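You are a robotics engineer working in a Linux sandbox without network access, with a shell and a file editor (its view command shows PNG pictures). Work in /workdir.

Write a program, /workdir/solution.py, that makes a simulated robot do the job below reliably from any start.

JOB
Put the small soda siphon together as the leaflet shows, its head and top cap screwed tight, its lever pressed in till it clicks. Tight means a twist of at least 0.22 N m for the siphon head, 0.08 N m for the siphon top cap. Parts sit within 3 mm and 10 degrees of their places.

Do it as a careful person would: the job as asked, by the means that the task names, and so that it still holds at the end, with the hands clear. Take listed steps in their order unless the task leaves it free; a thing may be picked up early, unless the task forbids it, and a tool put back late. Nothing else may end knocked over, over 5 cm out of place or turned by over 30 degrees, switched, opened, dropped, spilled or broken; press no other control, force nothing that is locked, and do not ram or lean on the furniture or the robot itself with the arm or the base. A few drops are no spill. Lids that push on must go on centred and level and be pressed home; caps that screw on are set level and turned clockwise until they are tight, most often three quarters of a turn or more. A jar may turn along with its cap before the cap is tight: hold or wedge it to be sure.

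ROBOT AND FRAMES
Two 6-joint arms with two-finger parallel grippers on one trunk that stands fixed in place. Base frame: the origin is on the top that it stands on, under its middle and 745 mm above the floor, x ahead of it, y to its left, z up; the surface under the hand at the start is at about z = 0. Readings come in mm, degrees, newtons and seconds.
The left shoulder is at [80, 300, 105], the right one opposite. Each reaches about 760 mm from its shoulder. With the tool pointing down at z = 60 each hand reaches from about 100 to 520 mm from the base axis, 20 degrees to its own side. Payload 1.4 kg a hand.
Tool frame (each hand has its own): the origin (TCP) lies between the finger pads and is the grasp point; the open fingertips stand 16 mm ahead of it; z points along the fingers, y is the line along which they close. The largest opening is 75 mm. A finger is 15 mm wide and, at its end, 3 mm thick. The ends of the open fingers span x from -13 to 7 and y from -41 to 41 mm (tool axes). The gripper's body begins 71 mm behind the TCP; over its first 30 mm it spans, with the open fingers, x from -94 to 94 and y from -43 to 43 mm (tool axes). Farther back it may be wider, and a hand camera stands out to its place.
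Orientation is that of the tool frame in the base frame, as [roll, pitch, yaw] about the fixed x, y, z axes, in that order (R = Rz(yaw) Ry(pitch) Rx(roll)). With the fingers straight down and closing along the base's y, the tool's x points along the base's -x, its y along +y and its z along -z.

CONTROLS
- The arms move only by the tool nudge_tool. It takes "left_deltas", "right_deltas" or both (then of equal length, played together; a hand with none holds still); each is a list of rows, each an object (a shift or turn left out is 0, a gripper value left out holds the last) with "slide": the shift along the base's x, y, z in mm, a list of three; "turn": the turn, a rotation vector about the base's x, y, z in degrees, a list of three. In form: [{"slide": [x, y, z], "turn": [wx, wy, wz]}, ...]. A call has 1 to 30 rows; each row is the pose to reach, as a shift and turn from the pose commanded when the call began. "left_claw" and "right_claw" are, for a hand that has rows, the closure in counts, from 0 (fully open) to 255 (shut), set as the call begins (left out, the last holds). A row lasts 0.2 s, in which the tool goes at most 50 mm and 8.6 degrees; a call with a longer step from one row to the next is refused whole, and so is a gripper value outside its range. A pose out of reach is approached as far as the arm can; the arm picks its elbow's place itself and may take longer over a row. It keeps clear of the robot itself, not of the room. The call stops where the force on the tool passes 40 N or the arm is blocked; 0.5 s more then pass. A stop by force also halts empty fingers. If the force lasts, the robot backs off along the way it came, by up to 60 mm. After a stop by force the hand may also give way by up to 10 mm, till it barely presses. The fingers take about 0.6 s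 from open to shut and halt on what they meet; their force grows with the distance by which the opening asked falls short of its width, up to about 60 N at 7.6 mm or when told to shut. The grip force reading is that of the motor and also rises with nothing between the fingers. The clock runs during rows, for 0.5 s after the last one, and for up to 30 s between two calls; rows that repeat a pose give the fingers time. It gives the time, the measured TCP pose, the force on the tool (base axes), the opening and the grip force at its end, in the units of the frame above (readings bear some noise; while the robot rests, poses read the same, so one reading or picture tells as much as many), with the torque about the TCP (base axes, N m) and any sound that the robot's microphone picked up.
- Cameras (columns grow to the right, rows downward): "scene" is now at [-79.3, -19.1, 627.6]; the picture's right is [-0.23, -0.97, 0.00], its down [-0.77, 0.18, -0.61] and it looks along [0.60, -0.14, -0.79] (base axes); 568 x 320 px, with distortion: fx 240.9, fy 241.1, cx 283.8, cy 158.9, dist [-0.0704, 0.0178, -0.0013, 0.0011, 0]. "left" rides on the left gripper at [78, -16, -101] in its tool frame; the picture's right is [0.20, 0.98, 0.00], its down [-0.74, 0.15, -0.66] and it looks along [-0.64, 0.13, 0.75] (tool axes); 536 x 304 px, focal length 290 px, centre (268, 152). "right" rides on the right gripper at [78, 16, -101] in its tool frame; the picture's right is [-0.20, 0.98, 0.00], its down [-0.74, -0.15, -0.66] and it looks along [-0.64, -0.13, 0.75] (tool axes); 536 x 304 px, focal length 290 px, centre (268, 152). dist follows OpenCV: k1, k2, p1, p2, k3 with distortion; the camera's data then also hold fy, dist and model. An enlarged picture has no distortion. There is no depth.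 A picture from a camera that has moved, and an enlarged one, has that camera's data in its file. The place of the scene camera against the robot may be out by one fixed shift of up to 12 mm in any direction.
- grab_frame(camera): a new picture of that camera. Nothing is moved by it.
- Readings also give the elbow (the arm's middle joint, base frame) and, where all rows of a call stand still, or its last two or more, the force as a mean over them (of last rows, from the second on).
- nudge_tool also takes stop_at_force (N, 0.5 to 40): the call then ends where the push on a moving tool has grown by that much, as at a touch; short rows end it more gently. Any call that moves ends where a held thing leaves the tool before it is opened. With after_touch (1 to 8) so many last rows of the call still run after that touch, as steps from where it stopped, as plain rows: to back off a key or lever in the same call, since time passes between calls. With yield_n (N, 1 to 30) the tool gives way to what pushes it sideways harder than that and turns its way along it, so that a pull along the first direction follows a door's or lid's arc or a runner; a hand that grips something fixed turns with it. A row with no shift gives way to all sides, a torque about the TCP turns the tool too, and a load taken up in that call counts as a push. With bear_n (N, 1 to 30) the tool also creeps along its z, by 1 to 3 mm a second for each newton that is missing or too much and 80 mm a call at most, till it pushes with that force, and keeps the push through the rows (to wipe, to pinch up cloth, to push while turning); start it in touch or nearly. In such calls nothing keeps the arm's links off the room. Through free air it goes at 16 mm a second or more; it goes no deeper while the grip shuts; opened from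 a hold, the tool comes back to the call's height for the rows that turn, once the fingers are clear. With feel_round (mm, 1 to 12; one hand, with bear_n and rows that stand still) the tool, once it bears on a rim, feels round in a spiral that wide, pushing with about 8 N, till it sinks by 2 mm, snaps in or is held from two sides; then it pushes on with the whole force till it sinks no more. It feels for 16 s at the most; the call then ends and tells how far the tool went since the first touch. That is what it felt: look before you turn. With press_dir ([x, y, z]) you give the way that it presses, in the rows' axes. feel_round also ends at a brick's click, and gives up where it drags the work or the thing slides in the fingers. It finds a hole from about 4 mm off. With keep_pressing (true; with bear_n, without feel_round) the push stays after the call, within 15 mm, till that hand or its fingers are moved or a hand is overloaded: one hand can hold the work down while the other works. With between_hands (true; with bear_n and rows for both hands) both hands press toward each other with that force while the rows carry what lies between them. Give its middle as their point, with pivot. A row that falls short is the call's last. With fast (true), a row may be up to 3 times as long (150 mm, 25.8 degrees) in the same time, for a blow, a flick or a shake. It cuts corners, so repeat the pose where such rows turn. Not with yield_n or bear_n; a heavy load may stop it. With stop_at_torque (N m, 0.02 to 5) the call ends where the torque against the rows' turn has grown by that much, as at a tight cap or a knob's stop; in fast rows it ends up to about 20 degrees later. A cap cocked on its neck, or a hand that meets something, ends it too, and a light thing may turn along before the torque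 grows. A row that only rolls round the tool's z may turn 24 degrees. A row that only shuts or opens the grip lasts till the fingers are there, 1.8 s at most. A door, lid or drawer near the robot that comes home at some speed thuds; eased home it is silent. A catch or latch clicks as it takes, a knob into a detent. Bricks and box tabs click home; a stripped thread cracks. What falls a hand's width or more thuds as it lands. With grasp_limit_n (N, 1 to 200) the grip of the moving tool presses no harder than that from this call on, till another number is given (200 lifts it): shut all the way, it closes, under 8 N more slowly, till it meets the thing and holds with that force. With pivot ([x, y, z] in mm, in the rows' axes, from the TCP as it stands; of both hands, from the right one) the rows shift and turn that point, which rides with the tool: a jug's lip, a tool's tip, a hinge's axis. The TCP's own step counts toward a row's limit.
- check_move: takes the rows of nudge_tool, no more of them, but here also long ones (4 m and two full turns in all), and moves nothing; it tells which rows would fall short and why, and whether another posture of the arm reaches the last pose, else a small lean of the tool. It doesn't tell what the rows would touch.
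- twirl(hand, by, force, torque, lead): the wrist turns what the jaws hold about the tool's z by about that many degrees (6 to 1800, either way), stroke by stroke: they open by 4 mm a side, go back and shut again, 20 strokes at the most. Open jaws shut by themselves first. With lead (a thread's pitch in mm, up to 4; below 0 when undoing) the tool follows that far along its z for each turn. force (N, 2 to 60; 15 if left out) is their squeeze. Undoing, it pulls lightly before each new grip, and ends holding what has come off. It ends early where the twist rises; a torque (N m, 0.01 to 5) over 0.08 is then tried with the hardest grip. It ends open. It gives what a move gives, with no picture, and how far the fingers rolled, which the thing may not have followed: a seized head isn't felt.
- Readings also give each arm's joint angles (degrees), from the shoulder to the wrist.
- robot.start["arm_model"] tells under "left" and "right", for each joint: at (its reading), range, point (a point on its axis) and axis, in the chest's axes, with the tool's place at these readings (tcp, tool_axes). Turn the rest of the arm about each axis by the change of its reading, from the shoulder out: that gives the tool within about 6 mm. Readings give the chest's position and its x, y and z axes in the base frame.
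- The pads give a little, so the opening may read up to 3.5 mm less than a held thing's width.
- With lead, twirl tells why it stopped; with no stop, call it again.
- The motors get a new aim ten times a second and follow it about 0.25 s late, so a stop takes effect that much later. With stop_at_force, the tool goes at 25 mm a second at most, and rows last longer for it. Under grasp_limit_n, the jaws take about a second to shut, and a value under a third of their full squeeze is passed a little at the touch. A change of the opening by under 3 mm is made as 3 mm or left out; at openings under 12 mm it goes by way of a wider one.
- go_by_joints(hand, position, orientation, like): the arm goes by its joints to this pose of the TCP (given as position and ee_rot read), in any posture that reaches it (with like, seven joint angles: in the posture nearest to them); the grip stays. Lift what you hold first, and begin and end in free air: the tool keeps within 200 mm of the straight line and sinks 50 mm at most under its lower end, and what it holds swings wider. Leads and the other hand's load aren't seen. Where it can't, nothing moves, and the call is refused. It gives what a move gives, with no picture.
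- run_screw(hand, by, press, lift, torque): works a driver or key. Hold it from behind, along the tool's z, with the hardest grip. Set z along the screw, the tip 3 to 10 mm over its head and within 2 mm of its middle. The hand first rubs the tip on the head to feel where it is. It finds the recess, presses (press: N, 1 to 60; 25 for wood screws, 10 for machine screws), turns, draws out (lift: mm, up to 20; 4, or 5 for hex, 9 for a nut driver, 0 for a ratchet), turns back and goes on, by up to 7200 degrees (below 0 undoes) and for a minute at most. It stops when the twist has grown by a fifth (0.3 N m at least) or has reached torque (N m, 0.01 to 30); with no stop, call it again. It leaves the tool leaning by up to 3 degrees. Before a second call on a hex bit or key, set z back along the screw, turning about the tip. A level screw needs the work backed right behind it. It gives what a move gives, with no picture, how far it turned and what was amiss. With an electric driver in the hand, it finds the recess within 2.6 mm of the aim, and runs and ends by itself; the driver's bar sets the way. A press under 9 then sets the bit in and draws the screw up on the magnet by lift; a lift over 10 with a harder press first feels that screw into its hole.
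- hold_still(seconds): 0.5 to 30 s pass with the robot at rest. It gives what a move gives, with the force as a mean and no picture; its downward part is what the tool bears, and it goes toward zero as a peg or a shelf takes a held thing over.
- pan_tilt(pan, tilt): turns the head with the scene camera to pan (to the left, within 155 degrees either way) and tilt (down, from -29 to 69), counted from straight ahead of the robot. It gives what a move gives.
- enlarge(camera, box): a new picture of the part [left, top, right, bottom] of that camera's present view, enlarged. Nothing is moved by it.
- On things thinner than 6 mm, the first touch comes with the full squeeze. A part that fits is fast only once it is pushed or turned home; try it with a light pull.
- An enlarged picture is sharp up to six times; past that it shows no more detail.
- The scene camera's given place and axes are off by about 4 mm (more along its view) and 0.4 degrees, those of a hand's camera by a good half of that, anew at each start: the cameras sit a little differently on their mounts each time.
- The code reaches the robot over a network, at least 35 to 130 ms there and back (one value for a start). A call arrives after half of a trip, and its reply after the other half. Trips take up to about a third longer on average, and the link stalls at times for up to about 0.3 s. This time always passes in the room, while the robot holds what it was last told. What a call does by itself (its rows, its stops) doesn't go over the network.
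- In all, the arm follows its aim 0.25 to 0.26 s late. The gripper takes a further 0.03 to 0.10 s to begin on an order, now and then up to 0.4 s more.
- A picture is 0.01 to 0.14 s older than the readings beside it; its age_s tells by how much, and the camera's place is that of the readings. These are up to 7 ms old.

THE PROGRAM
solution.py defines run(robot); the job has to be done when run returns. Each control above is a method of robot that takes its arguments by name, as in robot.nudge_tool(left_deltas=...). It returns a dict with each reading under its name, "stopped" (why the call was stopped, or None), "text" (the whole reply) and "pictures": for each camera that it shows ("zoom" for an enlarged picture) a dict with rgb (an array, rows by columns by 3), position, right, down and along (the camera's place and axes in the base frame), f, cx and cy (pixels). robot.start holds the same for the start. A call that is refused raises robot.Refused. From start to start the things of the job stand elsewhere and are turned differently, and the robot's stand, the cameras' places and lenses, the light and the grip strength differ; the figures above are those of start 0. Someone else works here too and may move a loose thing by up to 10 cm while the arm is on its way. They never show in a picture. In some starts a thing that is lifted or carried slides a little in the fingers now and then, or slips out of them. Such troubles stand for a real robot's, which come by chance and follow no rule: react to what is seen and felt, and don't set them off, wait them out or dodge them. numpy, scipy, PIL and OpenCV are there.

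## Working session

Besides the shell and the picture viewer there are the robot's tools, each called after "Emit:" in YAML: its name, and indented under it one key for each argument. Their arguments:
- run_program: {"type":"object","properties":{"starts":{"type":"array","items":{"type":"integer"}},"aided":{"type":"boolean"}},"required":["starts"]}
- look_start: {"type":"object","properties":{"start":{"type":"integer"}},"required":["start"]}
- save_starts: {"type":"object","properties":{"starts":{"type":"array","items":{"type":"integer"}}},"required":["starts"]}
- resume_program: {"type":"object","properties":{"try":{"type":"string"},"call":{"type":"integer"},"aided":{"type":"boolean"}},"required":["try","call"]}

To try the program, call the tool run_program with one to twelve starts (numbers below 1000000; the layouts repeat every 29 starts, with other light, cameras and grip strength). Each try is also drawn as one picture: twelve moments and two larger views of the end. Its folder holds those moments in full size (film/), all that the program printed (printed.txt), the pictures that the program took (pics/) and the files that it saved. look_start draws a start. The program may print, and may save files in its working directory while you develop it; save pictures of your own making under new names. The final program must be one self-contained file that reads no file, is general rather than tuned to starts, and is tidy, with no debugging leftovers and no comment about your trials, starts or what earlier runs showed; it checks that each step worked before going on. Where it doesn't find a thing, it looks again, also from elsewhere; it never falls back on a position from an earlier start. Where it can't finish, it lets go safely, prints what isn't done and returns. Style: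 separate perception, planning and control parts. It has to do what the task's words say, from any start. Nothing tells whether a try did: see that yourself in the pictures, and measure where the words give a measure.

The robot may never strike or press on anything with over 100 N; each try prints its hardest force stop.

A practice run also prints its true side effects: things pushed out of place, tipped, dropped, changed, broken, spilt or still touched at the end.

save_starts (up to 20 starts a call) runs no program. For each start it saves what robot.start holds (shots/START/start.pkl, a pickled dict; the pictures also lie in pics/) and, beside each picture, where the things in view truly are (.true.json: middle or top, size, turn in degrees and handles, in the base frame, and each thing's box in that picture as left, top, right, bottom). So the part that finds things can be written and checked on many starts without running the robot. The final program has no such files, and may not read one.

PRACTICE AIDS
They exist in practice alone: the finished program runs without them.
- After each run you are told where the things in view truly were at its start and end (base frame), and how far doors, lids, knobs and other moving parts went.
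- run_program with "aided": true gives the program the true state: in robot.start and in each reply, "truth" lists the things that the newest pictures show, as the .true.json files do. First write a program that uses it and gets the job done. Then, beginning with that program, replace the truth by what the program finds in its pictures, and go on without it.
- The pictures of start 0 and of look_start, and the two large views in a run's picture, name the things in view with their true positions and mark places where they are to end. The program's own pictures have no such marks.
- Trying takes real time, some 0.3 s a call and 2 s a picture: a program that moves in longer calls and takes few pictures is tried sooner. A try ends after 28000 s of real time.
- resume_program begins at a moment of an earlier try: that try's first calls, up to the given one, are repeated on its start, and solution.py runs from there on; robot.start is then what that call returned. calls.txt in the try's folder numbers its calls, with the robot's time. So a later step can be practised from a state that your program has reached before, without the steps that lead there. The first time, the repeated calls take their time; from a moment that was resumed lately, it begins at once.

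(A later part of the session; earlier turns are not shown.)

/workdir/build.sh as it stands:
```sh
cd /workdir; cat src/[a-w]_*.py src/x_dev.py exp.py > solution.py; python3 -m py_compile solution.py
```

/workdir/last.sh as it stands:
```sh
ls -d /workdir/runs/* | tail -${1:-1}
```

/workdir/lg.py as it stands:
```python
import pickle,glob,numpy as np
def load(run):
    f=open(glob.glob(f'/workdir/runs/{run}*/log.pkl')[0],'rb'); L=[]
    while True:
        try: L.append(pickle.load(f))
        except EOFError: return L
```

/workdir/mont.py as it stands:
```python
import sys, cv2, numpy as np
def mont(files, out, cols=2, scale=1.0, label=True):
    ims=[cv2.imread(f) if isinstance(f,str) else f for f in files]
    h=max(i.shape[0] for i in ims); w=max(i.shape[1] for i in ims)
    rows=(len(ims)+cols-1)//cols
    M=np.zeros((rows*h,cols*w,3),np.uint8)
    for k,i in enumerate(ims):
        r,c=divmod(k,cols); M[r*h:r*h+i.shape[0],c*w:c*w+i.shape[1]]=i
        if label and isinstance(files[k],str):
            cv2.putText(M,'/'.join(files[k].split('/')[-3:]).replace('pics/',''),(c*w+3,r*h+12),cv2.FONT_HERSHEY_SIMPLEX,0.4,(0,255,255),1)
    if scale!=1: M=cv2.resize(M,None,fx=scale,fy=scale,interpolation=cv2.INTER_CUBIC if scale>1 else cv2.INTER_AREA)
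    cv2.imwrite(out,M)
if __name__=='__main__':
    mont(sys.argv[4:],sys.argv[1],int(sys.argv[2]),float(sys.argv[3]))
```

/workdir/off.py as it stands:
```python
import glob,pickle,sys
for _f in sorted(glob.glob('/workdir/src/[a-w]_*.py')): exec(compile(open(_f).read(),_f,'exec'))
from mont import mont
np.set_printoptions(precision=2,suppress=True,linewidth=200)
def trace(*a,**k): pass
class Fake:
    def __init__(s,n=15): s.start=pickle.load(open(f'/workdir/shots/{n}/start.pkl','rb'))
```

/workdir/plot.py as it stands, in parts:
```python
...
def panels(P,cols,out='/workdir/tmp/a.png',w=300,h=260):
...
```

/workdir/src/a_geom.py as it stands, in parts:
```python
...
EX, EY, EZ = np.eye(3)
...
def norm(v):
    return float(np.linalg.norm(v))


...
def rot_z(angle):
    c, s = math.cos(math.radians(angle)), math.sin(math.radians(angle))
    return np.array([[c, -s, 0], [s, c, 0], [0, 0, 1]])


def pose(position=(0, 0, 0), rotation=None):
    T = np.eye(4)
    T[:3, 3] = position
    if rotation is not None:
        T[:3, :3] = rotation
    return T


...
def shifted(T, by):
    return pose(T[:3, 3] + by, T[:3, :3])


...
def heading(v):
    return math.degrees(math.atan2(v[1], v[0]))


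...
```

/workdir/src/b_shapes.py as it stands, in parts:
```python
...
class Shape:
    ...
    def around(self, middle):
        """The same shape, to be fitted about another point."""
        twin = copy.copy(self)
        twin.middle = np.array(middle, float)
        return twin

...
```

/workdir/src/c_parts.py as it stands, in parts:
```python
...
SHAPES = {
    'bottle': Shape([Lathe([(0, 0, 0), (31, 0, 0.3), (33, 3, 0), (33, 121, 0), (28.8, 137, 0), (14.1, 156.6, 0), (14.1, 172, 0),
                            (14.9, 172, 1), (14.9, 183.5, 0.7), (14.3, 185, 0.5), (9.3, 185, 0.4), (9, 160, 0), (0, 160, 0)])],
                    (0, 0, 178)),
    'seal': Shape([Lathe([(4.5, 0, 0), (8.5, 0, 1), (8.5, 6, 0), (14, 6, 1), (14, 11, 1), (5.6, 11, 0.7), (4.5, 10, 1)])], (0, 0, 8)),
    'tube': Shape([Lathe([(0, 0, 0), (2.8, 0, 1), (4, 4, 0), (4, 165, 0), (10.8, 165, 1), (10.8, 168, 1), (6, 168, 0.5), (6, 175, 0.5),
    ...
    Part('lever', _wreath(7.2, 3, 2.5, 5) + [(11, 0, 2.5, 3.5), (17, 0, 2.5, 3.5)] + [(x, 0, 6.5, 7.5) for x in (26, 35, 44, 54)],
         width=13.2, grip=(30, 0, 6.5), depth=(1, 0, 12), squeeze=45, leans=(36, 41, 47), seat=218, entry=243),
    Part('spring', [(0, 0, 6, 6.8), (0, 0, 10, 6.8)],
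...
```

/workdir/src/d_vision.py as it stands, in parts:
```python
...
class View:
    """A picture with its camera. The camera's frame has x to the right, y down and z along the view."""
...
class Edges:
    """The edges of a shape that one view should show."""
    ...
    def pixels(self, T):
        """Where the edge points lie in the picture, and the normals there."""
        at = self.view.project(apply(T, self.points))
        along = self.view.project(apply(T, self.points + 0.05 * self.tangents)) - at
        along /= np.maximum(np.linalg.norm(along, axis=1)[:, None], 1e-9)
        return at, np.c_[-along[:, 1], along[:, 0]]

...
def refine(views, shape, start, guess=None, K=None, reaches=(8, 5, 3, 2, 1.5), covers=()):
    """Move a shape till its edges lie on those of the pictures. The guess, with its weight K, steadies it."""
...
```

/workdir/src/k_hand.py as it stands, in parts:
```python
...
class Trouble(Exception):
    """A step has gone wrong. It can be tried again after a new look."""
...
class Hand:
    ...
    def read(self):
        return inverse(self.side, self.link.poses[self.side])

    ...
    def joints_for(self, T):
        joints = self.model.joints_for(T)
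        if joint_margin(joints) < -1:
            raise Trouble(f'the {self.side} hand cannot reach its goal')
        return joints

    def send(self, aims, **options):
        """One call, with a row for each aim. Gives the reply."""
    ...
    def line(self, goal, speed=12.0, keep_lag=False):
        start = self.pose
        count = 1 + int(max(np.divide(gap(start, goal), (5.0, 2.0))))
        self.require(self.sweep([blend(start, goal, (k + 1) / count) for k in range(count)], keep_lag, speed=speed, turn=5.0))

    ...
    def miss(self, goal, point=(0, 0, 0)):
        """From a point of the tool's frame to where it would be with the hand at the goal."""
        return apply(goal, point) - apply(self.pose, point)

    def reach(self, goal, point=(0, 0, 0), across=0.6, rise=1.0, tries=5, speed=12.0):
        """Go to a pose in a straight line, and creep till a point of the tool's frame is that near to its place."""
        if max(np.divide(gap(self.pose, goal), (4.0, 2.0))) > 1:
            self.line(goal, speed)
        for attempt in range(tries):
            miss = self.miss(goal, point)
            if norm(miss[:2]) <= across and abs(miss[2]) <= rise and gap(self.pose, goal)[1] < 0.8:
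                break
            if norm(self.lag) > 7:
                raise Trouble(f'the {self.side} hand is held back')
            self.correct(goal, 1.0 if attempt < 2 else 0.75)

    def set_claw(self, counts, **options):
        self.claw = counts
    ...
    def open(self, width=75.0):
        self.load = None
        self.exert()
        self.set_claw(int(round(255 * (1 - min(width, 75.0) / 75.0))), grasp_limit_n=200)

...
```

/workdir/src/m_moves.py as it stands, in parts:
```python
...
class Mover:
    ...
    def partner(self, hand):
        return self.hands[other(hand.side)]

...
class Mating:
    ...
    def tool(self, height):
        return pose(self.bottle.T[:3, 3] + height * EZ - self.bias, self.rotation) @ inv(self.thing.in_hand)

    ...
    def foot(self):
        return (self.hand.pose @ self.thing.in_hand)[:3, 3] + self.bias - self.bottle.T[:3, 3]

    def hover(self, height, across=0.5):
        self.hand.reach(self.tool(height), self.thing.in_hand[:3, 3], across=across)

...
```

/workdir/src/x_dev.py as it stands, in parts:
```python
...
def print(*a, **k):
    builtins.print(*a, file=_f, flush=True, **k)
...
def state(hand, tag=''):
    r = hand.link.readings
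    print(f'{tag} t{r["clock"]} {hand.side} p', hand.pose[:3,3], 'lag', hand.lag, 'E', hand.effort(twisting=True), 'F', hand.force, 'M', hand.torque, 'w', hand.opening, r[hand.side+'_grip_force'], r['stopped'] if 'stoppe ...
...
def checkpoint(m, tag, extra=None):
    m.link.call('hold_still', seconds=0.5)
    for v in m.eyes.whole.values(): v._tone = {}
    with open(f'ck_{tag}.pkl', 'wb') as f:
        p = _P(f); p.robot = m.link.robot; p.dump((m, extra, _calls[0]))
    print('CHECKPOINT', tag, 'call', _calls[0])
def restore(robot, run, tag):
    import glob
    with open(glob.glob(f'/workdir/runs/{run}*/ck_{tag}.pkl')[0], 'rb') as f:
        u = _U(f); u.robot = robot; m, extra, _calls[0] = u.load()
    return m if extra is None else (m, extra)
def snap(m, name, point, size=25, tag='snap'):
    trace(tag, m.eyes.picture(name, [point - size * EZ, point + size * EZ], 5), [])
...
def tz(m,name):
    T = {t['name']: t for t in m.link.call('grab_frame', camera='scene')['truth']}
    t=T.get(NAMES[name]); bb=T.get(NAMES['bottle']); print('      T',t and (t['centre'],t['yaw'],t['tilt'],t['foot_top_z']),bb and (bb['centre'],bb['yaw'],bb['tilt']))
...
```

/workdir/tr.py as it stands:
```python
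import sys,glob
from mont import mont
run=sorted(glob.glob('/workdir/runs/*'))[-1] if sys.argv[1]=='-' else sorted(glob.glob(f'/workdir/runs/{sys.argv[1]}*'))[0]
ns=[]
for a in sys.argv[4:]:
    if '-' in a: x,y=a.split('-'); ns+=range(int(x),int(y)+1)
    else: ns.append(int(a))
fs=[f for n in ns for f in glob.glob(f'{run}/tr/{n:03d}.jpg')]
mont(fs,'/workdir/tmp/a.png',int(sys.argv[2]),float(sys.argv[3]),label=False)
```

```bash
cd /workdir && sed -i 's/grip=(30, 0, 6.5)/grip=(30, 0, 8)/' src/c_parts.py && python3 - <<'E'
s=open('src/k_hand.py').read()
s=s.replace("""            if norm(self.lag) > 7:
                raise Trouble(f'the {self.side} hand is held back')
""","""            if norm(self.lag) > 7:
                if norm(miss) > 4:
                    raise Trouble(f'the {self.side} hand is held back')
                return self.line(self.pose)
""")
open('src/k_hand.py','w').write(s)
E
sh build.sh
```

```text
(no output)
```

Emit:
resume_program:
  try: "024_start15"
  call: 468
  aided: true

```text
start 15: the program ran to its end; ended at 610 s after 66 calls; force stops 0; side effects: none; picture: runs/027_start15/film.png
truly, at the start (base frame, mm): small siphon bottle middle [478.0, -17.0, 93.0], turned -20.0 degrees; neck seal middle [219.0, 100.0, 6.0], turned -179.0 degrees; dip tube middle [407.0, 160.0, 100.0], turned -113.0 degrees; valve plunger middle [174.0, -135.0, 19.0], turned 61.0 degrees; siphon head middle [132.0, 83.0, 15.0], turned 166.0 degrees; siphon lever middle [349.0, -91.0, 7.0], turned 28.0 degrees; siphon top cap middle [517.0, -291.0, 14.0], turned -64.0 degrees; tube stand middle [407.0, 160.0, 25.0], turned -113.0 degrees; siphon leaflet middle [599.0, 345.0, 133.0], turned -90.0 degrees; bicarbonate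 box middle [655.0, -570.0, 85.0], turned -100.0 degrees
truly, at the end (base frame, mm): small siphon bottle middle [302.0, -20.0, 93.0], turned -116.0 degrees; valve plunger middle [304.0, -19.0, 225.0], turned -19.0 degrees; siphon head middle [289.0, -34.0, 202.0], turned 47.0 degrees; siphon lever middle [323.0, 2.0, 229.0], turned 51.0 degrees; siphon top cap middle [517.0, -291.0, 14.0], turned -64.0 degrees; tube stand middle [407.0, 160.0, 25.0], turned -113.0 degrees
```

```bash
cd /workdir && cat $(sh last.sh)/out.txt; python3 tr.py - 5 0.42 4-30
```

```text
  # 1 sight bottle 0.49 n298 [301.69 -19.55   0.04] axis [ 0.37 -0.05]
pick lever right 2 28.449531146525132 [ 37.77   0.27 137.37   1.57   5.97  10.84]
  # 2 sight lever 0.63 n254 [ 323.   -106.14    2.67] axis [1.42 1.47]
  # 3 sight lever 0.53 n376 [ 324.62 -107.04    2.17] axis [1.11 0.88]
at grasp t566.5 right p [347.5  -94.25  17.2 ] lag [-0.57  2.84  2.07] E [ 0.57  0.21 -1.3   0.05] F [-1.9  0.1  0.4] M [ 0.04 -0.1  -0.03] w 26.3 0.0 None {}
closed t568.5 right p [347.89 -94.85  17.51] lag [-0.17  2.24  2.37] E [ 0.71  0.42 -1.56  0.04] F [-0.8 -1.1  0.5] M [ 0.05  0.03 -0.04] w 12.9 43.7 None {}
lifted t570.0 right p [346.48 -94.26  39.86] lag [-1.06  0.06 -2.64] E [-0.87 -0.73  1.62  0.01] F [ 1.2  1.  -1. ] M [ 0.01 -0.02 -0.02] w 12.9 43.4 None {}
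  # 4 inspect lever 0.46 n248 [ 326.55 -104.79   23.43] axis [ 0.74 -0.2 ]
  # 5 inspect lever 0.47 n266 [303.9  -22.   254.77] axis [-2.42 -2.42]
  # 6 sight bottle 0.72 n97 [301.83 -22.19   0.69] axis [0.15 0.48]
6 (np.float64(37.09195287687372), array([-71.9 , -20.49, 100.27,  47.57, -31.65, -27.24]))
  # 7 sight bottle 0.62 n111 [301.99 -23.15  -0.12] axis [0.42 0.48]
  # 8 compare right 0.62 0.57 n244 [302.8  -21.03 251.05] axis [-0.57  0.8 ]
     bias right [-0.26 -0.06 -0.45] sight [ 0.68  0.56 -0.47] move [-0.09 -0.94  0.41] sd [0.18 0.19 0.19]
  # 9 compare left 0.59 0.47 n261 [302.4  -21.76 251.26] axis [0.99 1.66]
     bias left [-0.47 -1.05  0.27] sight [ 0.89 -0.44 -0.13] move [ 0.19 -0.44 -0.21] sd [0.16 0.2  0.19]
  foot [ -1.3   -1.57 251.21] bias [-1.13 -0.77  0.27] error 0.30846897662980155
  # 10 compare right 0.64 0.56 n250 [304.29 -19.32 245.98] axis [-0.86  0.82]
     bias right [-0.22 -0.16 -0.56] sight [ 0.69  0.58 -0.44] move [-0.38 -0.76  0.65] sd [0.18 0.19 0.18]
  # 11 compare left 0.60 0.44 n267 [303.85 -20.32 246.11] axis [1.16 1.47]
     bias left [-0.6  -1.27  0.17] sight [ 0.89 -0.44 -0.13] move [ 0.04  0.02 -0.02] sd [0.16 0.2  0.18]
  foot [  0.    -0.08 246.11] bias [-1.24 -1.    0.18] error 0.3063469616153296
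CHECKPOINT m call 500
z238 t591.0 right p [319.14  -2.22 254.15] lag [ 0.98 -0.17 -0.82] E [-0.23  0.08  0.3  -0.08] F [0.  2.2 2.4] M [-0.07  0.06 -0.05] w 12.9 43.5 None {}
   foot [ -0.11  -1.14 238.96]
  # 12 z238
z233 t592.1 right p [319.64  -1.56 248.65] lag [ 0.78 -0.11 -0.37] E [ 0.07  0.02  0.17 -0.06] F [0.7 1.8 1.6] M [-0.06  0.01  0.05] w 12.9 43.7 None {}
   foot [  0.22  -0.32 233.45]
  # 13 z233
z229 t592.9 right p [319.74  -0.8  247.85] lag [0.68 0.75 3.29] E [ 0.51  0.45 -0.74  0.  ] F [3.  1.3 4.2] M [-0.07  0.06  0.05] w 12.9 44.0 None {}
   foot [  0.43   0.51 232.45]
  # 14 z229
z226 t593.9 right p [319.62  -0.5  247.75] lag [1.97 0.7  9.88] E [ 0.89  1.03 -2.49 -0.  ] F [1.2 1.3 5.9] M [-0.1   0.09 -0.09] w 12.9 43.6 None {}
   foot [  0.59   0.87 232.03]
  # 15 z226
      T ([320.0, 1.0, 238.0], 49.0, 2, [229.0, 246.0]) ([302.0, -20.0, 93.0], -116.0, 0)
CHECKPOINT n call 510
push 3 t596.5 right p [321.06   1.16 247.44] lag [ 2.04  1.15 13.72] E [ 0.7   1.04 -6.55 -0.02] F [ 1.8  3.2 10.8] M [-0.19  0.11 -0.02] w 12.9 44.3 None {}
   foot [  2.36   2.87 231.05]
      T ([322.0, 3.0, 238.0], 49.0, 0, [231.0, 245.0]) ([303.0, -19.0, 93.0], -116.0, 1)
  # 16 F3
push 6 t597.8 right p [320.15   0.06 246.65] lag [ 0.22  0.21 12.62] E [ 1.12  1.38 -9.55  0.01] F [ 0.6  0.4 12.2] M [-0.16  0.15  0.  ] w 12.9 44.3 None {}
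   foot [  1.29   1.68 230.5 ]
      T ([321.0, 2.0, 238.0], 49.0, 1, [231.0, 245.0]) ([303.0, -19.0, 93.0], -116.0, 0)
  # 17 F6
push 9 t599.1 right p [318.81  -1.69 245.77] lag [-1.58 -1.9  11.44] E [  1.13   1.48 -12.73  -0.  ] F [-0.6 -0.8 13.8] M [-0.2   0.17  0.01] w 12.9 44.0 None {}
   foot [ -0.04  -0.11 229.65]
      T ([320.0, 1.0, 238.0], 49.0, 1, [230.0, 245.0]) ([302.0, -20.0, 93.0], -116.0, 0)
  # 18 F9
push 12 t600.6 right p [318.7   -1.75 244.97] lag [-1.72 -2.04 10.65] E [  1.25   1.69 -15.57  -0.03] F [ 0.5  0.6 18.5] M [-0.2   0.2  -0.01] w 12.9 44.1 None {}
   foot [ -0.2   -0.32 229.06]
      T ([320.0, 1.0, 238.0], 49.0, 1, [230.0, 245.0]) ([303.0, -20.0, 93.0], -116.0, 0)
  # 19 F12
push 15 t601.9 right p [318.28  -2.68 242.78] lag [-2.45 -2.67  8.58] E [  1.08   1.5  -18.22  -0.02] F [-2.2 -0.2 18.3] M [-0.12  0.17 -0.07] w 12.9 44.1 None {}
   foot [ -0.71  -1.32 227.03]
      T ([320.0, 1.0, 238.0], 49.0, 1, [230.0, 245.0]) ([302.0, -20.0, 93.0], -116.0, 0)
  # 20 F15
push 18 t603.2 right p [318.    -2.95 238.19] lag [-2.37 -2.33  4.51] E [  0.53   0.79 -20.12  -0.01] F [ 0.2 -0.1 21.6] M [-0.18  0.16  0.03] w 12.9 43.7 None {}
   foot [ -1.14  -1.71 222.72]
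      T ([320.0, 1.0, 238.0], 49.0, 1, [230.0, 245.0]) ([302.0, -20.0, 93.0], -116.0, 0)
  # 21 F18
      T ([323.0, 2.0, 229.0], 51.0, 31, [205.0, 252.0]) ([302.0, -20.0, 93.0], -116.0, 0)
  # 22 snap
CHECKPOINT o call 534
```

View /workdir/tmp/a.png

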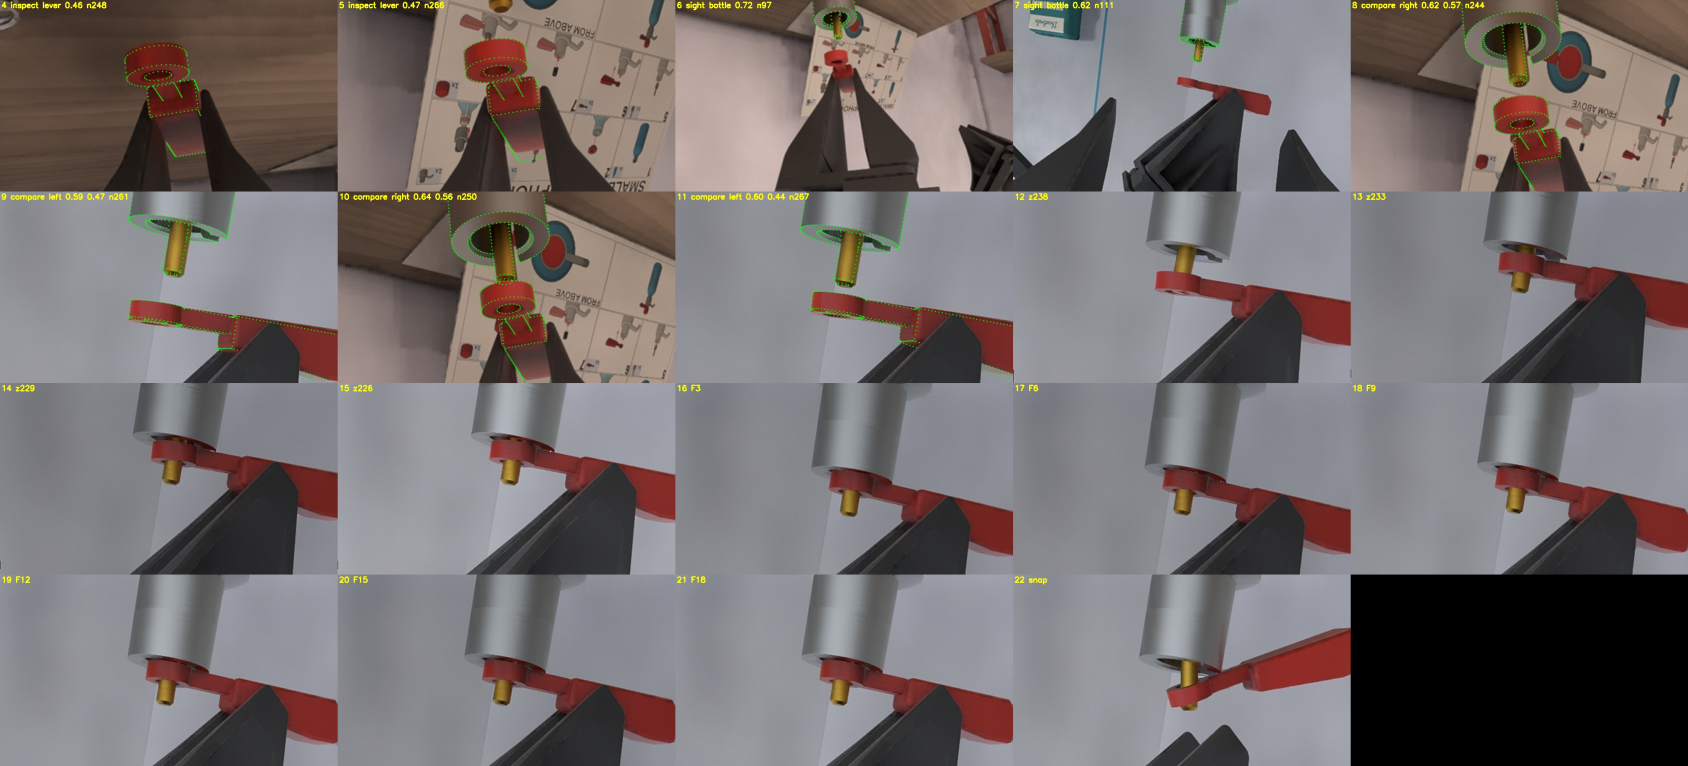

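```bash
cd /workdir && python3 tr.py - 2 1.0 10 11 13 18
```

```text
(no output)
```

View /workdir/tmp/a.png

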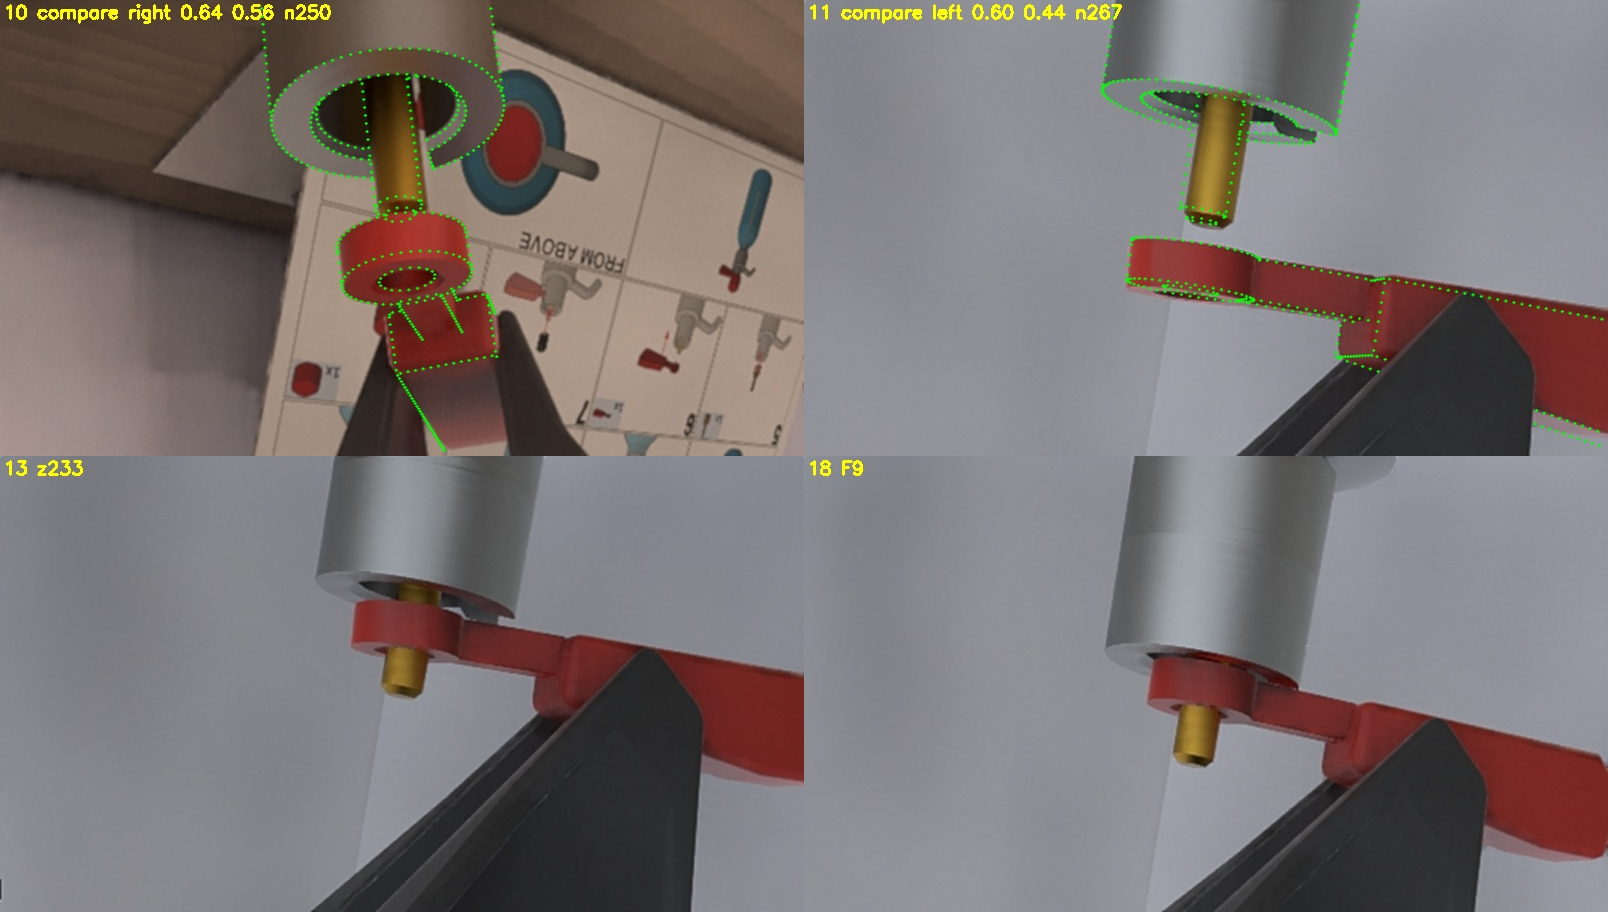

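```bash
cd /workdir && cat > exp.py <<'E'
def run(robot):
    m,M=restore(robot,'027','m'); w=m.world; b=w.bottle; h=M.hand; o=m.partner(h); P=b.T[:3,3]+EZ*229
    h.line(M.tool(238),keep_lag=True); M.hover(234,.3); snap(m,h.side,P,14,'234'); tz(m,'lever'); print(M.foot, heading((h.pose@M.thing.in_hand)[:3,0]), heading((b.T@w.fitted['head'])[:3,0]))
    R0=M.rotation
    for a in (0,-2,-4,-6,-8,-4,0,2,4,6,8):
        M.rotation=rot_z(a)@R0; h.line(M.tool(223)); state(h,f'a{a}'); print('   foot',M.foot, heading((h.pose@M.thing.in_hand)[:3,0])); tz(m,'lever'); snap(m,h.side,P,14,f'a{a}')
        if M.foot[2]<228: break
    checkpoint(m,'n',M)
E
sh build.sh
```

```text
(no output)
```

Emit:
resume_program:
  try: "027_start15"
  call: 500
  aided: true

```text
start 15: the program ran to its end; ended at 610 s after 43 calls; force stops 0; side effects: ss lever is still touched; picture: runs/028_start15/film.png
truly, at the start (base frame, mm): small siphon bottle middle [478.0, -17.0, 93.0], turned -20.0 degrees; neck seal middle [219.0, 100.0, 6.0], turned -179.0 degrees; dip tube middle [407.0, 160.0, 100.0], turned -113.0 degrees; valve plunger middle [174.0, -135.0, 19.0], turned 61.0 degrees; siphon head middle [132.0, 83.0, 15.0], turned 166.0 degrees; siphon lever middle [349.0, -91.0, 7.0], turned 28.0 degrees; siphon top cap middle [517.0, -291.0, 14.0], turned -64.0 degrees; tube stand middle [407.0, 160.0, 25.0], turned -113.0 degrees; siphon leaflet middle [599.0, 345.0, 133.0], turned -90.0 degrees; bicarbonate box middle [655.0, -570.0, 85.0], turned -100.0 degrees
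truly, at the end (base frame, mm): small siphon bottle middle [302.0, -20.0, 93.0], turned -117.0 degrees; valve plunger middle [304.0, -18.0, 225.0], turned -14.0 degrees; siphon head middle [289.0, -34.0, 202.0], turned 47.0 degrees; siphon lever middle [320.0, 5.0, 238.0], turned 56.0 degrees; siphon top cap middle [517.0, -291.0, 14.0], turned -64.0 degrees; tube stand middle [407.0, 160.0, 25.0], turned -113.0 degrees
```

```bash
cd /workdir && cat $(sh last.sh)/out.txt; python3 tr.py - 3 0.66 1-6
```

```text
  # 1 234
      T ([319.0, 0.0, 239.0], 49.0, 3, [230.0, 248.0]) ([302.0, -20.0, 93.0], -116.0, 0)
[ -0.86  -0.55 234.14] 50.0442160027014 -131.8140403155284
a0 t597.1 right p [320.37   0.4  247.74] lag [1.   1.67 9.57] E [ 0.79  0.93 -2.36 -0.02] F [0.9 0.6 4.7] M [-0.09  0.06  0.01] w 12.9 44.4 None {}
   foot [  1.4    1.82 231.91] 49.98616593800154
      T ([321.0, 2.0, 238.0], 49.0, 2, [230.0, 246.0]) ([303.0, -19.0, 93.0], -116.0, 0)
  # 2 a0
a-2 t598.2 right p [322.78   1.02 248.14] lag [2.42 3.16 9.97] E [ 0.37  0.45 -2.2  -0.1 ] F [-0.7  0.   3.1] M [-0.06  0.04  0.05] w 12.9 44.1 None {}
   foot [  3.36   3.02 232.09] 48.24850874385218
      T ([323.0, 3.0, 238.0], 47.0, 1, [230.0, 246.0]) ([304.0, -19.0, 93.0], -116.0, 1)
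  # 3 a-2
a-4 t599.4 right p [322.61   0.27 248.03] lag [1.66 2.97 9.87] E [ 0.53  0.25 -2.29 -0.05] F [1.1 0.7 2.8] M [ 0.1  -0.04  0.08] w 12.9 44.1 None {}
   foot [  2.52   2.92 231.96] 46.0935684424095
      T ([323.0, 2.0, 238.0], 45.0, 1, [230.0, 246.0]) ([302.0, -20.0, 93.0], -117.0, 0)
  # 4 a-4
a-6 t600.6 right p [322.93  -0.17 248.03] lag [1.42 3.11 9.87] E [ 0.43  0.31 -2.31 -0.05] F [4.3 4.4 9. ] M [-0.14  0.11  0.12] w 12.9 43.7 None {}
   foot [  2.31   3.02 231.95] 44.132517109165526
      T ([324.0, 1.0, 238.0], 43.0, 1, [230.0, 245.0]) ([302.0, -20.0, 93.0], -117.0, 0)
  # 5 a-6
a-8 t601.7 right p [324.07  -1.02 247.54] lag [1.99 2.86 9.37] E [ 0.2   0.04 -2.16 -0.06] F [0.1 0.1 3.6] M [-0.01  0.04  0.07] w 12.9 43.8 None {}
   foot [  2.89   2.82 231.41] 42.05674193266378
      T ([324.0, 1.0, 238.0], 41.0, 1, [230.0, 245.0]) ([302.0, -20.0, 93.0], -117.0, 0)
  # 6 a-8
a-4 t603.0 right p [323.15   0.16 247.55] lag [2.46 2.67 9.37] E [ 0.17  0.46 -2.13  0.08] F [0.3 0.7 3.2] M [-0.09  0.09 -0.01] w 12.9 43.5 None {}
   foot [  2.96   2.89 231.5 ] 45.40738073499482
      T ([323.0, 2.0, 238.0], 44.0, 1, [230.0, 245.0]) ([302.0, -20.0, 93.0], -117.0, 0)
  # 7 a-4
a0 t604.3 right p [321.35   2.17 247.53] lag [2.8  2.77 9.37] E [ 0.22  0.41 -2.05  0.13] F [-1.5 -0.6  2.1] M [-0.05  0.02 -0.07] w 12.9 43.9 None {}
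   foot [  2.31   3.83 231.5 ] 49.323586173194585
      T ([322.0, 3.0, 238.0], 48.0, 1, [230.0, 245.0]) ([302.0, -20.0, 93.0], -117.0, 0)
  # 8 a0
a2 t605.4 right p [321.12   2.62 247.64] lag [3.2  2.7  9.47] E [ 0.01  0.49 -2.04  0.04] F [0.8 1.2 4.1] M [-0.1   0.08 -0.11] w 12.9 43.8 None {}
   foot [  2.88   3.65 231.59] 51.741079198632015
      T ([322.0, 4.0, 238.0], 51.0, 1, [230.0, 245.0]) ([302.0, -20.0, 93.0], -117.0, 0)
  # 9 a2
a4 t606.5 right p [320.37   3.18 247.45] lag [3.11 2.76 9.26] E [-0.13  0.53 -1.98  0.04] F [-0.5  1.5  4.4] M [-0.13  0.11 -0.14] w 12.9 43.6 None {}
   foot [  2.82   3.68 231.41] 53.75662008710025
      T ([321.0, 4.0, 238.0], 53.0, 2, [230.0, 246.0]) ([302.0, -20.0, 93.0], -117.0, 0)
  # 10 a4
a6 t607.6 right p [320.04   3.3  247.74] lag [3.43 2.45 9.56] E [ 0.03  0.12 -2.14  0.07] F [-2.2 -1.9  0.3] M [ 0.03  0.   -0.04] w 12.9 43.7 None {}
   foot [  3.04   3.52 231.58] 55.56725839824229
      T ([321.0, 5.0, 238.0], 54.0, 1, [230.0, 245.0]) ([302.0, -20.0, 93.0], -117.0, 0)
  # 11 a6
a8 t608.7 right p [319.63   3.45 247.86] lag [2.67 3.06 9.66] E [-0.18  0.15 -2.12  0.08] F [1.2 1.2 4.3] M [-0.02  0.   -0.01] w 12.9 44.2 None {}
   foot [  3.35   3.22 231.68] 57.46314794990294
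      T ([320.0, 5.0, 238.0], 56.0, 1, [230.0, 245.0]) ([302.0, -20.0, 93.0], -117.0, 0)
  # 12 a8
CHECKPOINT n call 543
```

View /workdir/tmp/a.png

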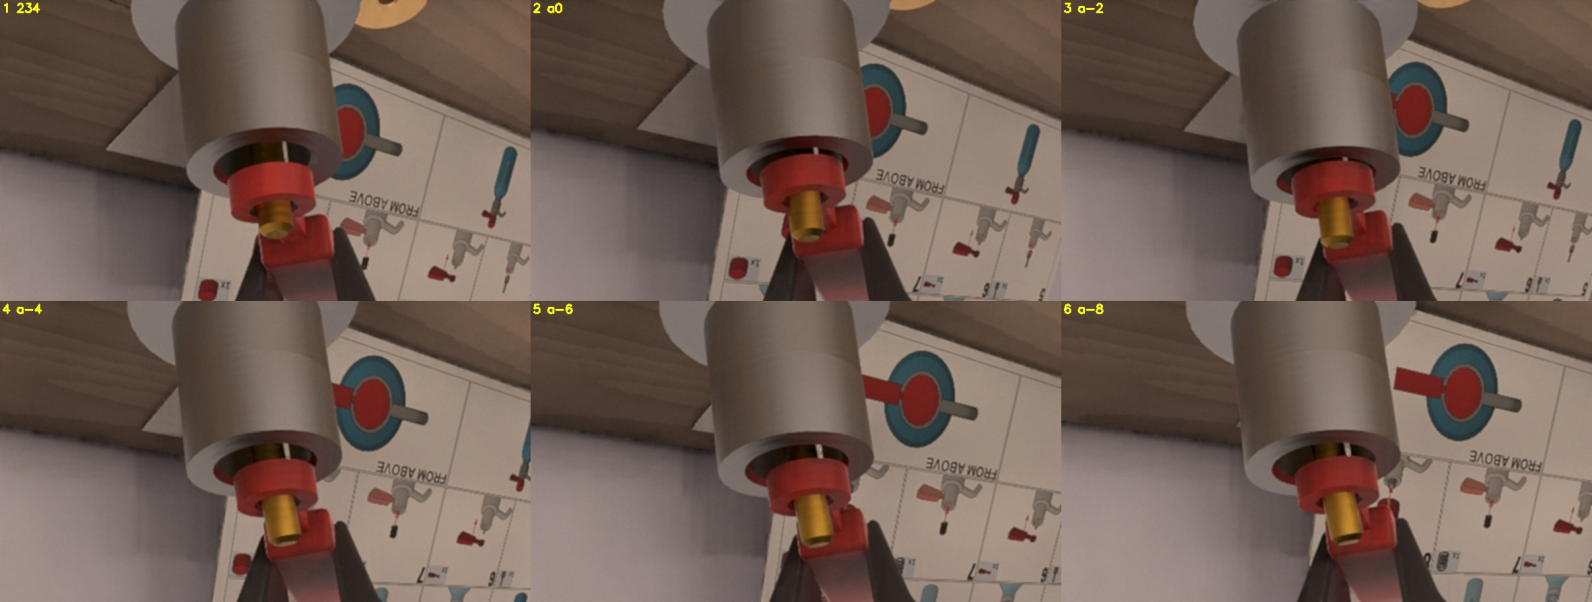

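```bash
cd /workdir && cat plot.py | head -30; cat > t4.py <<'E'
import lg,numpy as np,glob
from plot import panels
exec(open('src/a_geom.py').read())
np.set_printoptions(precision=2,suppress=True,linewidth=200)
R=[]
for run in sorted(glob.glob('runs/0[12]*/log.pkl')):
    for e in lg.load(run[5:8]):
        if e['stopped'] or e['w']>20 and e['load'] is None and e['o']: continue
        R.append(e)
print(len(R))
import pickle; pickle.dump(R,open('tmp/R.pkl','wb'))
for j in range(6):
    lag=np.array([e['aims'][-1][j]-e['q'][j] for e in R]); dq=np.array([e['q'][j]-e['q0'][j] for e in R]); lag0=np.array([e['a0'][j]-e['q0'][j] for e in R])
    free=np.array([np.abs((e['aims'][-1]-e['q'])).max()<1.5 for e in R])
    for lo,hi in ((0.06,0.2),(0.2,0.6),(0.6,2),(2,8),(8,200)):
        k=free&(abs(dq)>lo)&(abs(dq)<hi); s=np.sign(dq[k])
        print(j,(lo,hi),k.sum(),'up %.2f+-%.2f down %.2f+-%.2f'%(np.median(lag[k][s>0]),lag[k][s>0].std(),np.median(lag[k][s<0]),lag[k][s<0].std()))
E
python3 t4.py
```

```text
import cv2,numpy as np
def panels(P,cols,out='/workdir/tmp/a.png',w=300,h=260):
    rows=(len(P)+cols-1)//cols; im=np.full((rows*h,cols*w,3),255,np.uint8)
    C=[(0,0,220),(220,60,0),(0,160,0),(0,0,0),(200,0,200),(0,160,220)]
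    for i,(title,series) in enumerate(P):
        ox,oy=(i%cols)*w,(i//cols)*h; A=np.vstack([np.array(s,float).reshape(-1,2) for s in series]); lo,hi=A.min(0),A.max(0); pad=(hi-lo)*.05+1e-6; lo-=pad; hi+=pad
        f=lambda p:(int(ox+35+(p[0]-lo[0])/(hi[0]-lo[0])*(w-40)),int(oy+h-20-(p[1]-lo[1])/(hi[1]-lo[1])*(h-40)))
        for ax in (0,1):
            st=10**np.floor(np.log10((hi-lo)[ax]/3)); st*= 1 if (hi-lo)[ax]/st<7 else 2 if (hi-lo)[ax]/st<14 else 5
            for v in np.arange(np.ceil(lo[ax]/st)*st,hi[ax],st):
                a,b=(f((v,lo[1])),f((v,hi[1]))) if ax==0 else (f((lo[0],v)),f((hi[0],v)))
                cv2.line(im,a,b,(150,)*3 if abs(v)<1e-9 else (225,)*3); cv2.putText(im,f'{v:.3g}' if abs(v)>1e-9 else '0',(a[0]-8,a[1]+13) if ax==0 else (ox+2,a[1]+4),0,.33,(0,0,0),1,cv2.LINE_AA)
        for s,c in zip(series,C*5):
            for p in np.array(s,float).reshape(-1,2): cv2.circle(im,f(p),2,c,-1,cv2.LINE_AA)
        cv2.putText(im,title,(ox+35,oy+13),0,.42,(0,0,0),1,cv2.LINE_AA)
    cv2.imwrite(out,im)
492
0 (0.06, 0.2) 114 up 0.00+-0.15 down -0.01+-0.17
0 (0.2, 0.6) 73 up 0.08+-0.14 down -0.09+-0.19
0 (0.6, 2) 30 up 0.10+-0.13 down -0.16+-0.12
0 (2, 8) 53 up -0.02+-0.13 down -0.25+-0.05
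0 (8, 200) 39 up -0.02+-0.30 down -0.16+-0.18
1 (0.06, 0.2) 91 up 0.06+-0.27 down -0.10+-0.35
1 (0.2, 0.6) 65 up 0.16+-0.23 down -0.25+-0.30
1 (0.6, 2) 46 up 0.19+-0.17 down -0.29+-0.38
1 (2, 8) 50 up 0.32+-0.18 down 0.13+-0.24
1 (8, 200) 54 up 0.42+-0.23 down -0.14+-0.32
2 (0.06, 0.2) 69 up 0.02+-0.33 down -0.05+-0.31
2 (0.2, 0.6) 88 up 0.15+-0.36 down -0.16+-0.35
2 (0.6, 2) 45 up 0.24+-0.40 down 0.03+-0.39
2 (2, 8) 66 up 0.37+-0.33 down -0.24+-0.30
2 (8, 200) 57 up 0.37+-0.38 down -0.09+-0.41
3 (0.06, 0.2) 66 up -0.06+-0.34 down -0.04+-0.50
3 (0.2, 0.6) 65 up -0.03+-0.42 down -0.04+-0.63
3 (0.6, 2) 74 up 0.08+-0.26 down -0.20+-0.55
3 (2, 8) 65 up 0.21+-0.45 down -0.12+-0.46
3 (8, 200) 73 up 0.73+-0.55 down 0.06+-0.60
4 (0.06, 0.2) 87 up -0.02+-0.29 down -0.01+-0.22
4 (0.2, 0.6) 68 up -0.00+-0.20 down -0.11+-0.20
4 (0.6, 2) 58 up 0.09+-0.25 down -0.14+-0.24
4 (2, 8) 21 up 0.02+-0.43 down -0.26+-0.33
4 (8, 200) 72 up 0.58+-0.44 down -0.18+-0.21
5 (0.06, 0.2) 82 up 0.01+-0.23 down -0.03+-0.19
5 (0.2, 0.6) 71 up 0.08+-0.18 down -0.13+-0.20
5 (0.6, 2) 46 up 0.19+-0.18 down -0.19+-0.18
5 (2, 8) 21 up 0.16+-0.22 down -0.29+-0.26
5 (8, 200) 71 up 0.47+-0.29 down -0.22+-0.32
```

```bash
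cd /workdir && cat > exp.py <<'E'
def run(robot):
    m,M=restore(robot,'027','m'); w=m.world; b=w.bottle; h=M.hand; o=m.partner(h); P=b.T[:3,3]+EZ*229
    h.line(M.tool(265)); T0=M.tool(265); out={}
    steps=[(0,0,-1.5)]*6+[(0,0,1.5)]*3+[(.5,0,0)]*3+[(0,.5,0)]*3+[(-.5,0,0)]*3+[(0,-.5,0)]*3+[(0,0,1.5)]*3
    for amp,hold_ in ((0,1),(.2,2),(.3,2),(.45,2),(.3,1),(.6,1)):
        at=np.zeros(3); E=[]; Q=[]
        for s in [(0,0,0)]*2+steps:
            at=at+s; q=h.joints_for(shifted(T0,at)); d=amp*np.array([.6,1,1,1,1,1])
            h.send([q+d]*hold_+[q-d]*hold_+[q+.7*d]*hold_+[q-.5*d]*hold_+[q] if amp else [q,q])
            E.append(-h.miss(shifted(T0,at),M.thing.in_hand[:3,3])); Q.append(np.r_[q,h.read])
        E=np.array(E[2:]); Q=np.array(Q[2:]); out[amp,hold_]=(E,Q); print(amp,hold_,'mean',E.mean(0),'sd',E.std(0),'step sd',np.diff(E,axis=0).std(0),'joint',(Q[:,:6]-Q[:,6:]).mean(0),(Q[:,:6]-Q[:,6:]).std(0))
    pickle.dump(out,open('dither.pkl','wb'))
E
sh build.sh
```

```text
(no output)
```

Emit:
resume_program:
  try: "027_start15"
  call: 500
  aided: true

```text
start 15: the program ran to its end; ended at 883 s after 157 calls; force stops 0; side effects: ss lever is still touched; picture: runs/029_start15/film.png
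truly, at the start (base frame, mm): small siphon bottle middle [478.0, -17.0, 93.0], turned -20.0 degrees; neck seal middle [219.0, 100.0, 6.0], turned -179.0 degrees; dip tube middle [407.0, 160.0, 100.0], turned -113.0 degrees; valve plunger middle [174.0, -135.0, 19.0], turned 61.0 degrees; siphon head middle [132.0, 83.0, 15.0], turned 166.0 degrees; siphon lever middle [349.0, -91.0, 7.0], turned 28.0 degrees; siphon top cap middle [517.0, -291.0, 14.0], turned -64.0 degrees; tube stand middle [407.0, 160.0, 25.0], turned -113.0 degrees; siphon leaflet middle [599.0, 345.0, 133.0], turned -90.0 degrees; bicarbonate box middle [655.0, -570.0, 85.0], turned -100.0 degrees
truly, at the end (base frame, mm): small siphon bottle middle [302.0, -20.0, 93.0], turned -116.0 degrees; valve plunger middle [302.0, -19.0, 224.0], turned -20.0 degrees; siphon head middle [289.0, -34.0, 202.0], turned 47.0 degrees; siphon lever middle [320.0, 0.0, 268.0], turned 49.0 degrees; siphon top cap middle [517.0, -291.0, 14.0], turned -64.0 degrees; tube stand middle [407.0, 160.0, 25.0], turned -113.0 degrees
```

```bash
cd /workdir && cat $(sh last.sh)/out.txt; python3 - <<'E'
import pickle,glob,numpy as np
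from plot import panels
o=pickle.load(open(sorted(glob.glob('runs/*/dither.pkl'))[-1],'rb'))
P=[]
for k in [(0,1),(.3,2),(.6,1)]:
    E,Q=o[k]; n=np.arange(len(E))
    for j in (0,1,2,3,4): P.append((f'{k} j{j}',[np.c_[n,Q[:,j]-Q[0,j]],np.c_[n,Q[:,6+j]-Q[0,j]]]))
panels(P,5,w=300,h=220)
E
```

```text
0 1 mean [ 0.09  0.25 -0.06] sd [0.4  0.5  0.77] step sd [0.32 0.36 0.79] joint [-0.    0.11 -0.21  0.23  0.09  0.09] [0.06 0.19 0.23 0.17 0.05 0.05]
0.2 2 mean [ 0.53  0.21 -0.52] sd [0.4  0.44 0.66] step sd [0.56 0.66 0.87] joint [ 0.02 -0.04 -0.09  0.14  0.01  0.04] [0.07 0.16 0.31 0.22 0.07 0.07]
0.3 2 mean [ 0.45  0.51 -0.6 ] sd [0.58 0.44 0.51] step sd [0.84 0.6  0.82] joint [-0.01 -0.12 -0.    0.09 -0.02  0.04] [0.08 0.16 0.26 0.24 0.11 0.08]
0.45 2 mean [ 0.61  0.44 -0.17] sd [0.47 0.42 0.69] step sd [0.56 0.54 0.97] joint [ 0.03 -0.06 -0.    0.14  0.07  0.04] [0.09 0.16 0.25 0.21 0.13 0.12]
0.3 1 mean [ 0.43  0.19 -0.67] sd [0.52 0.47 0.84] step sd [0.51 0.66 0.89] joint [ 0.04 -0.   -0.17  0.18  0.01  0.03] [0.09 0.15 0.32 0.22 0.12 0.08]
0.6 1 mean [ 1.03  0.08 -0.61] sd [0.53 0.47 0.79] step sd [0.54 0.58 1.08] joint [ 0.05 -0.04 -0.13  0.21  0.03  0.04] [0.09 0.08 0.21 0.17 0.11 0.14]
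```

View /workdir/tmp/a.png

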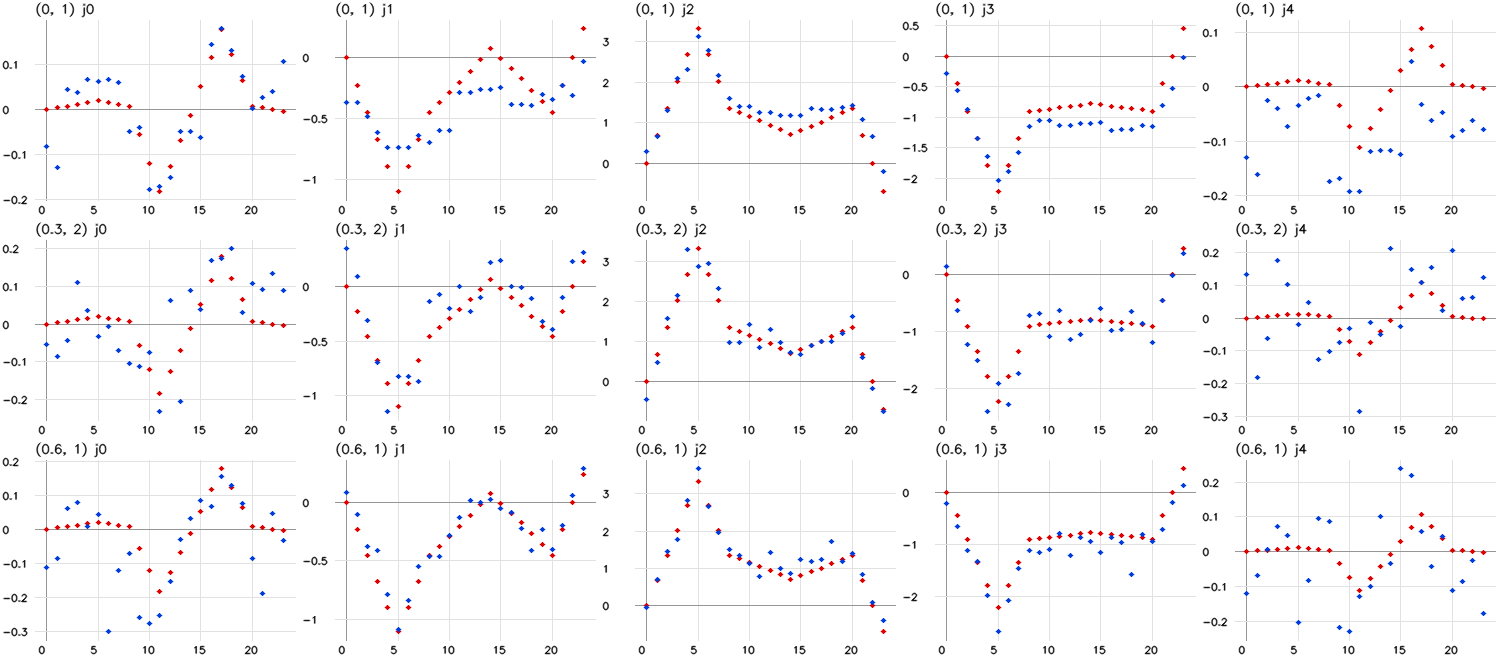

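```bash
cd /workdir && cat > t5.py <<'E'
exec(open('off.py').read())
def loadtr(run,n):
    d=pickle.load(open(glob.glob(f'runs/{run}*/tr/{n:03d}.pkl')[0],'rb'))
    v=View(dict(rgb=d['rgb'],f=d['f'][0],fy=d['f'][1],cx=d['centre'][0]+.5,cy=d['centre'][1]+.5,dist=d['dist']),d['frame']); return v,d
def draw(v,items,box,k=5):
    x0,y0,x1,y1=box; im=cv2.resize(v.rgb[y0:y1,x0:x1,::-1],None,fx=k,fy=k,interpolation=cv2.INTER_CUBIC)
    im=np.clip(255*(im/255.)**.65,0,255).astype(np.uint8)
    for s,T in items:
        e=Edges(v,s,T,spacing=4)
        for p in e.pixels(T)[0]: cv2.circle(im,tuple(int(a) for a in np.round(((p-(x0,y0)+.5)*k-.5)*16)),20,(0,255,0),-1,cv2.LINE_AA,4)
    return im
if __name__=='__main__':
    v,d=loadtr('023',8); T=d['poses'][0]; T=pose(T[:3,3]+EZ*172.5,rot_z(-33)); f=refine([v],SHAPES['head'].around((0,0,59)),T); print(f.score,heading(f.T[:3,0]))
    a=draw(v,[(SHAPES['head'],f.T)],(170,0,370,180),4)
    v,d=loadtr('027',3); b=draw(v,[(SHAPES['lever'],d['poses'][0])],(170,20,370,200),4)
    cv2.imwrite('tmp/a.png',np.hstack([a,b]))
E
python3 t5.py
```

```text
0.6479556478944323 -31.530888622919203
```

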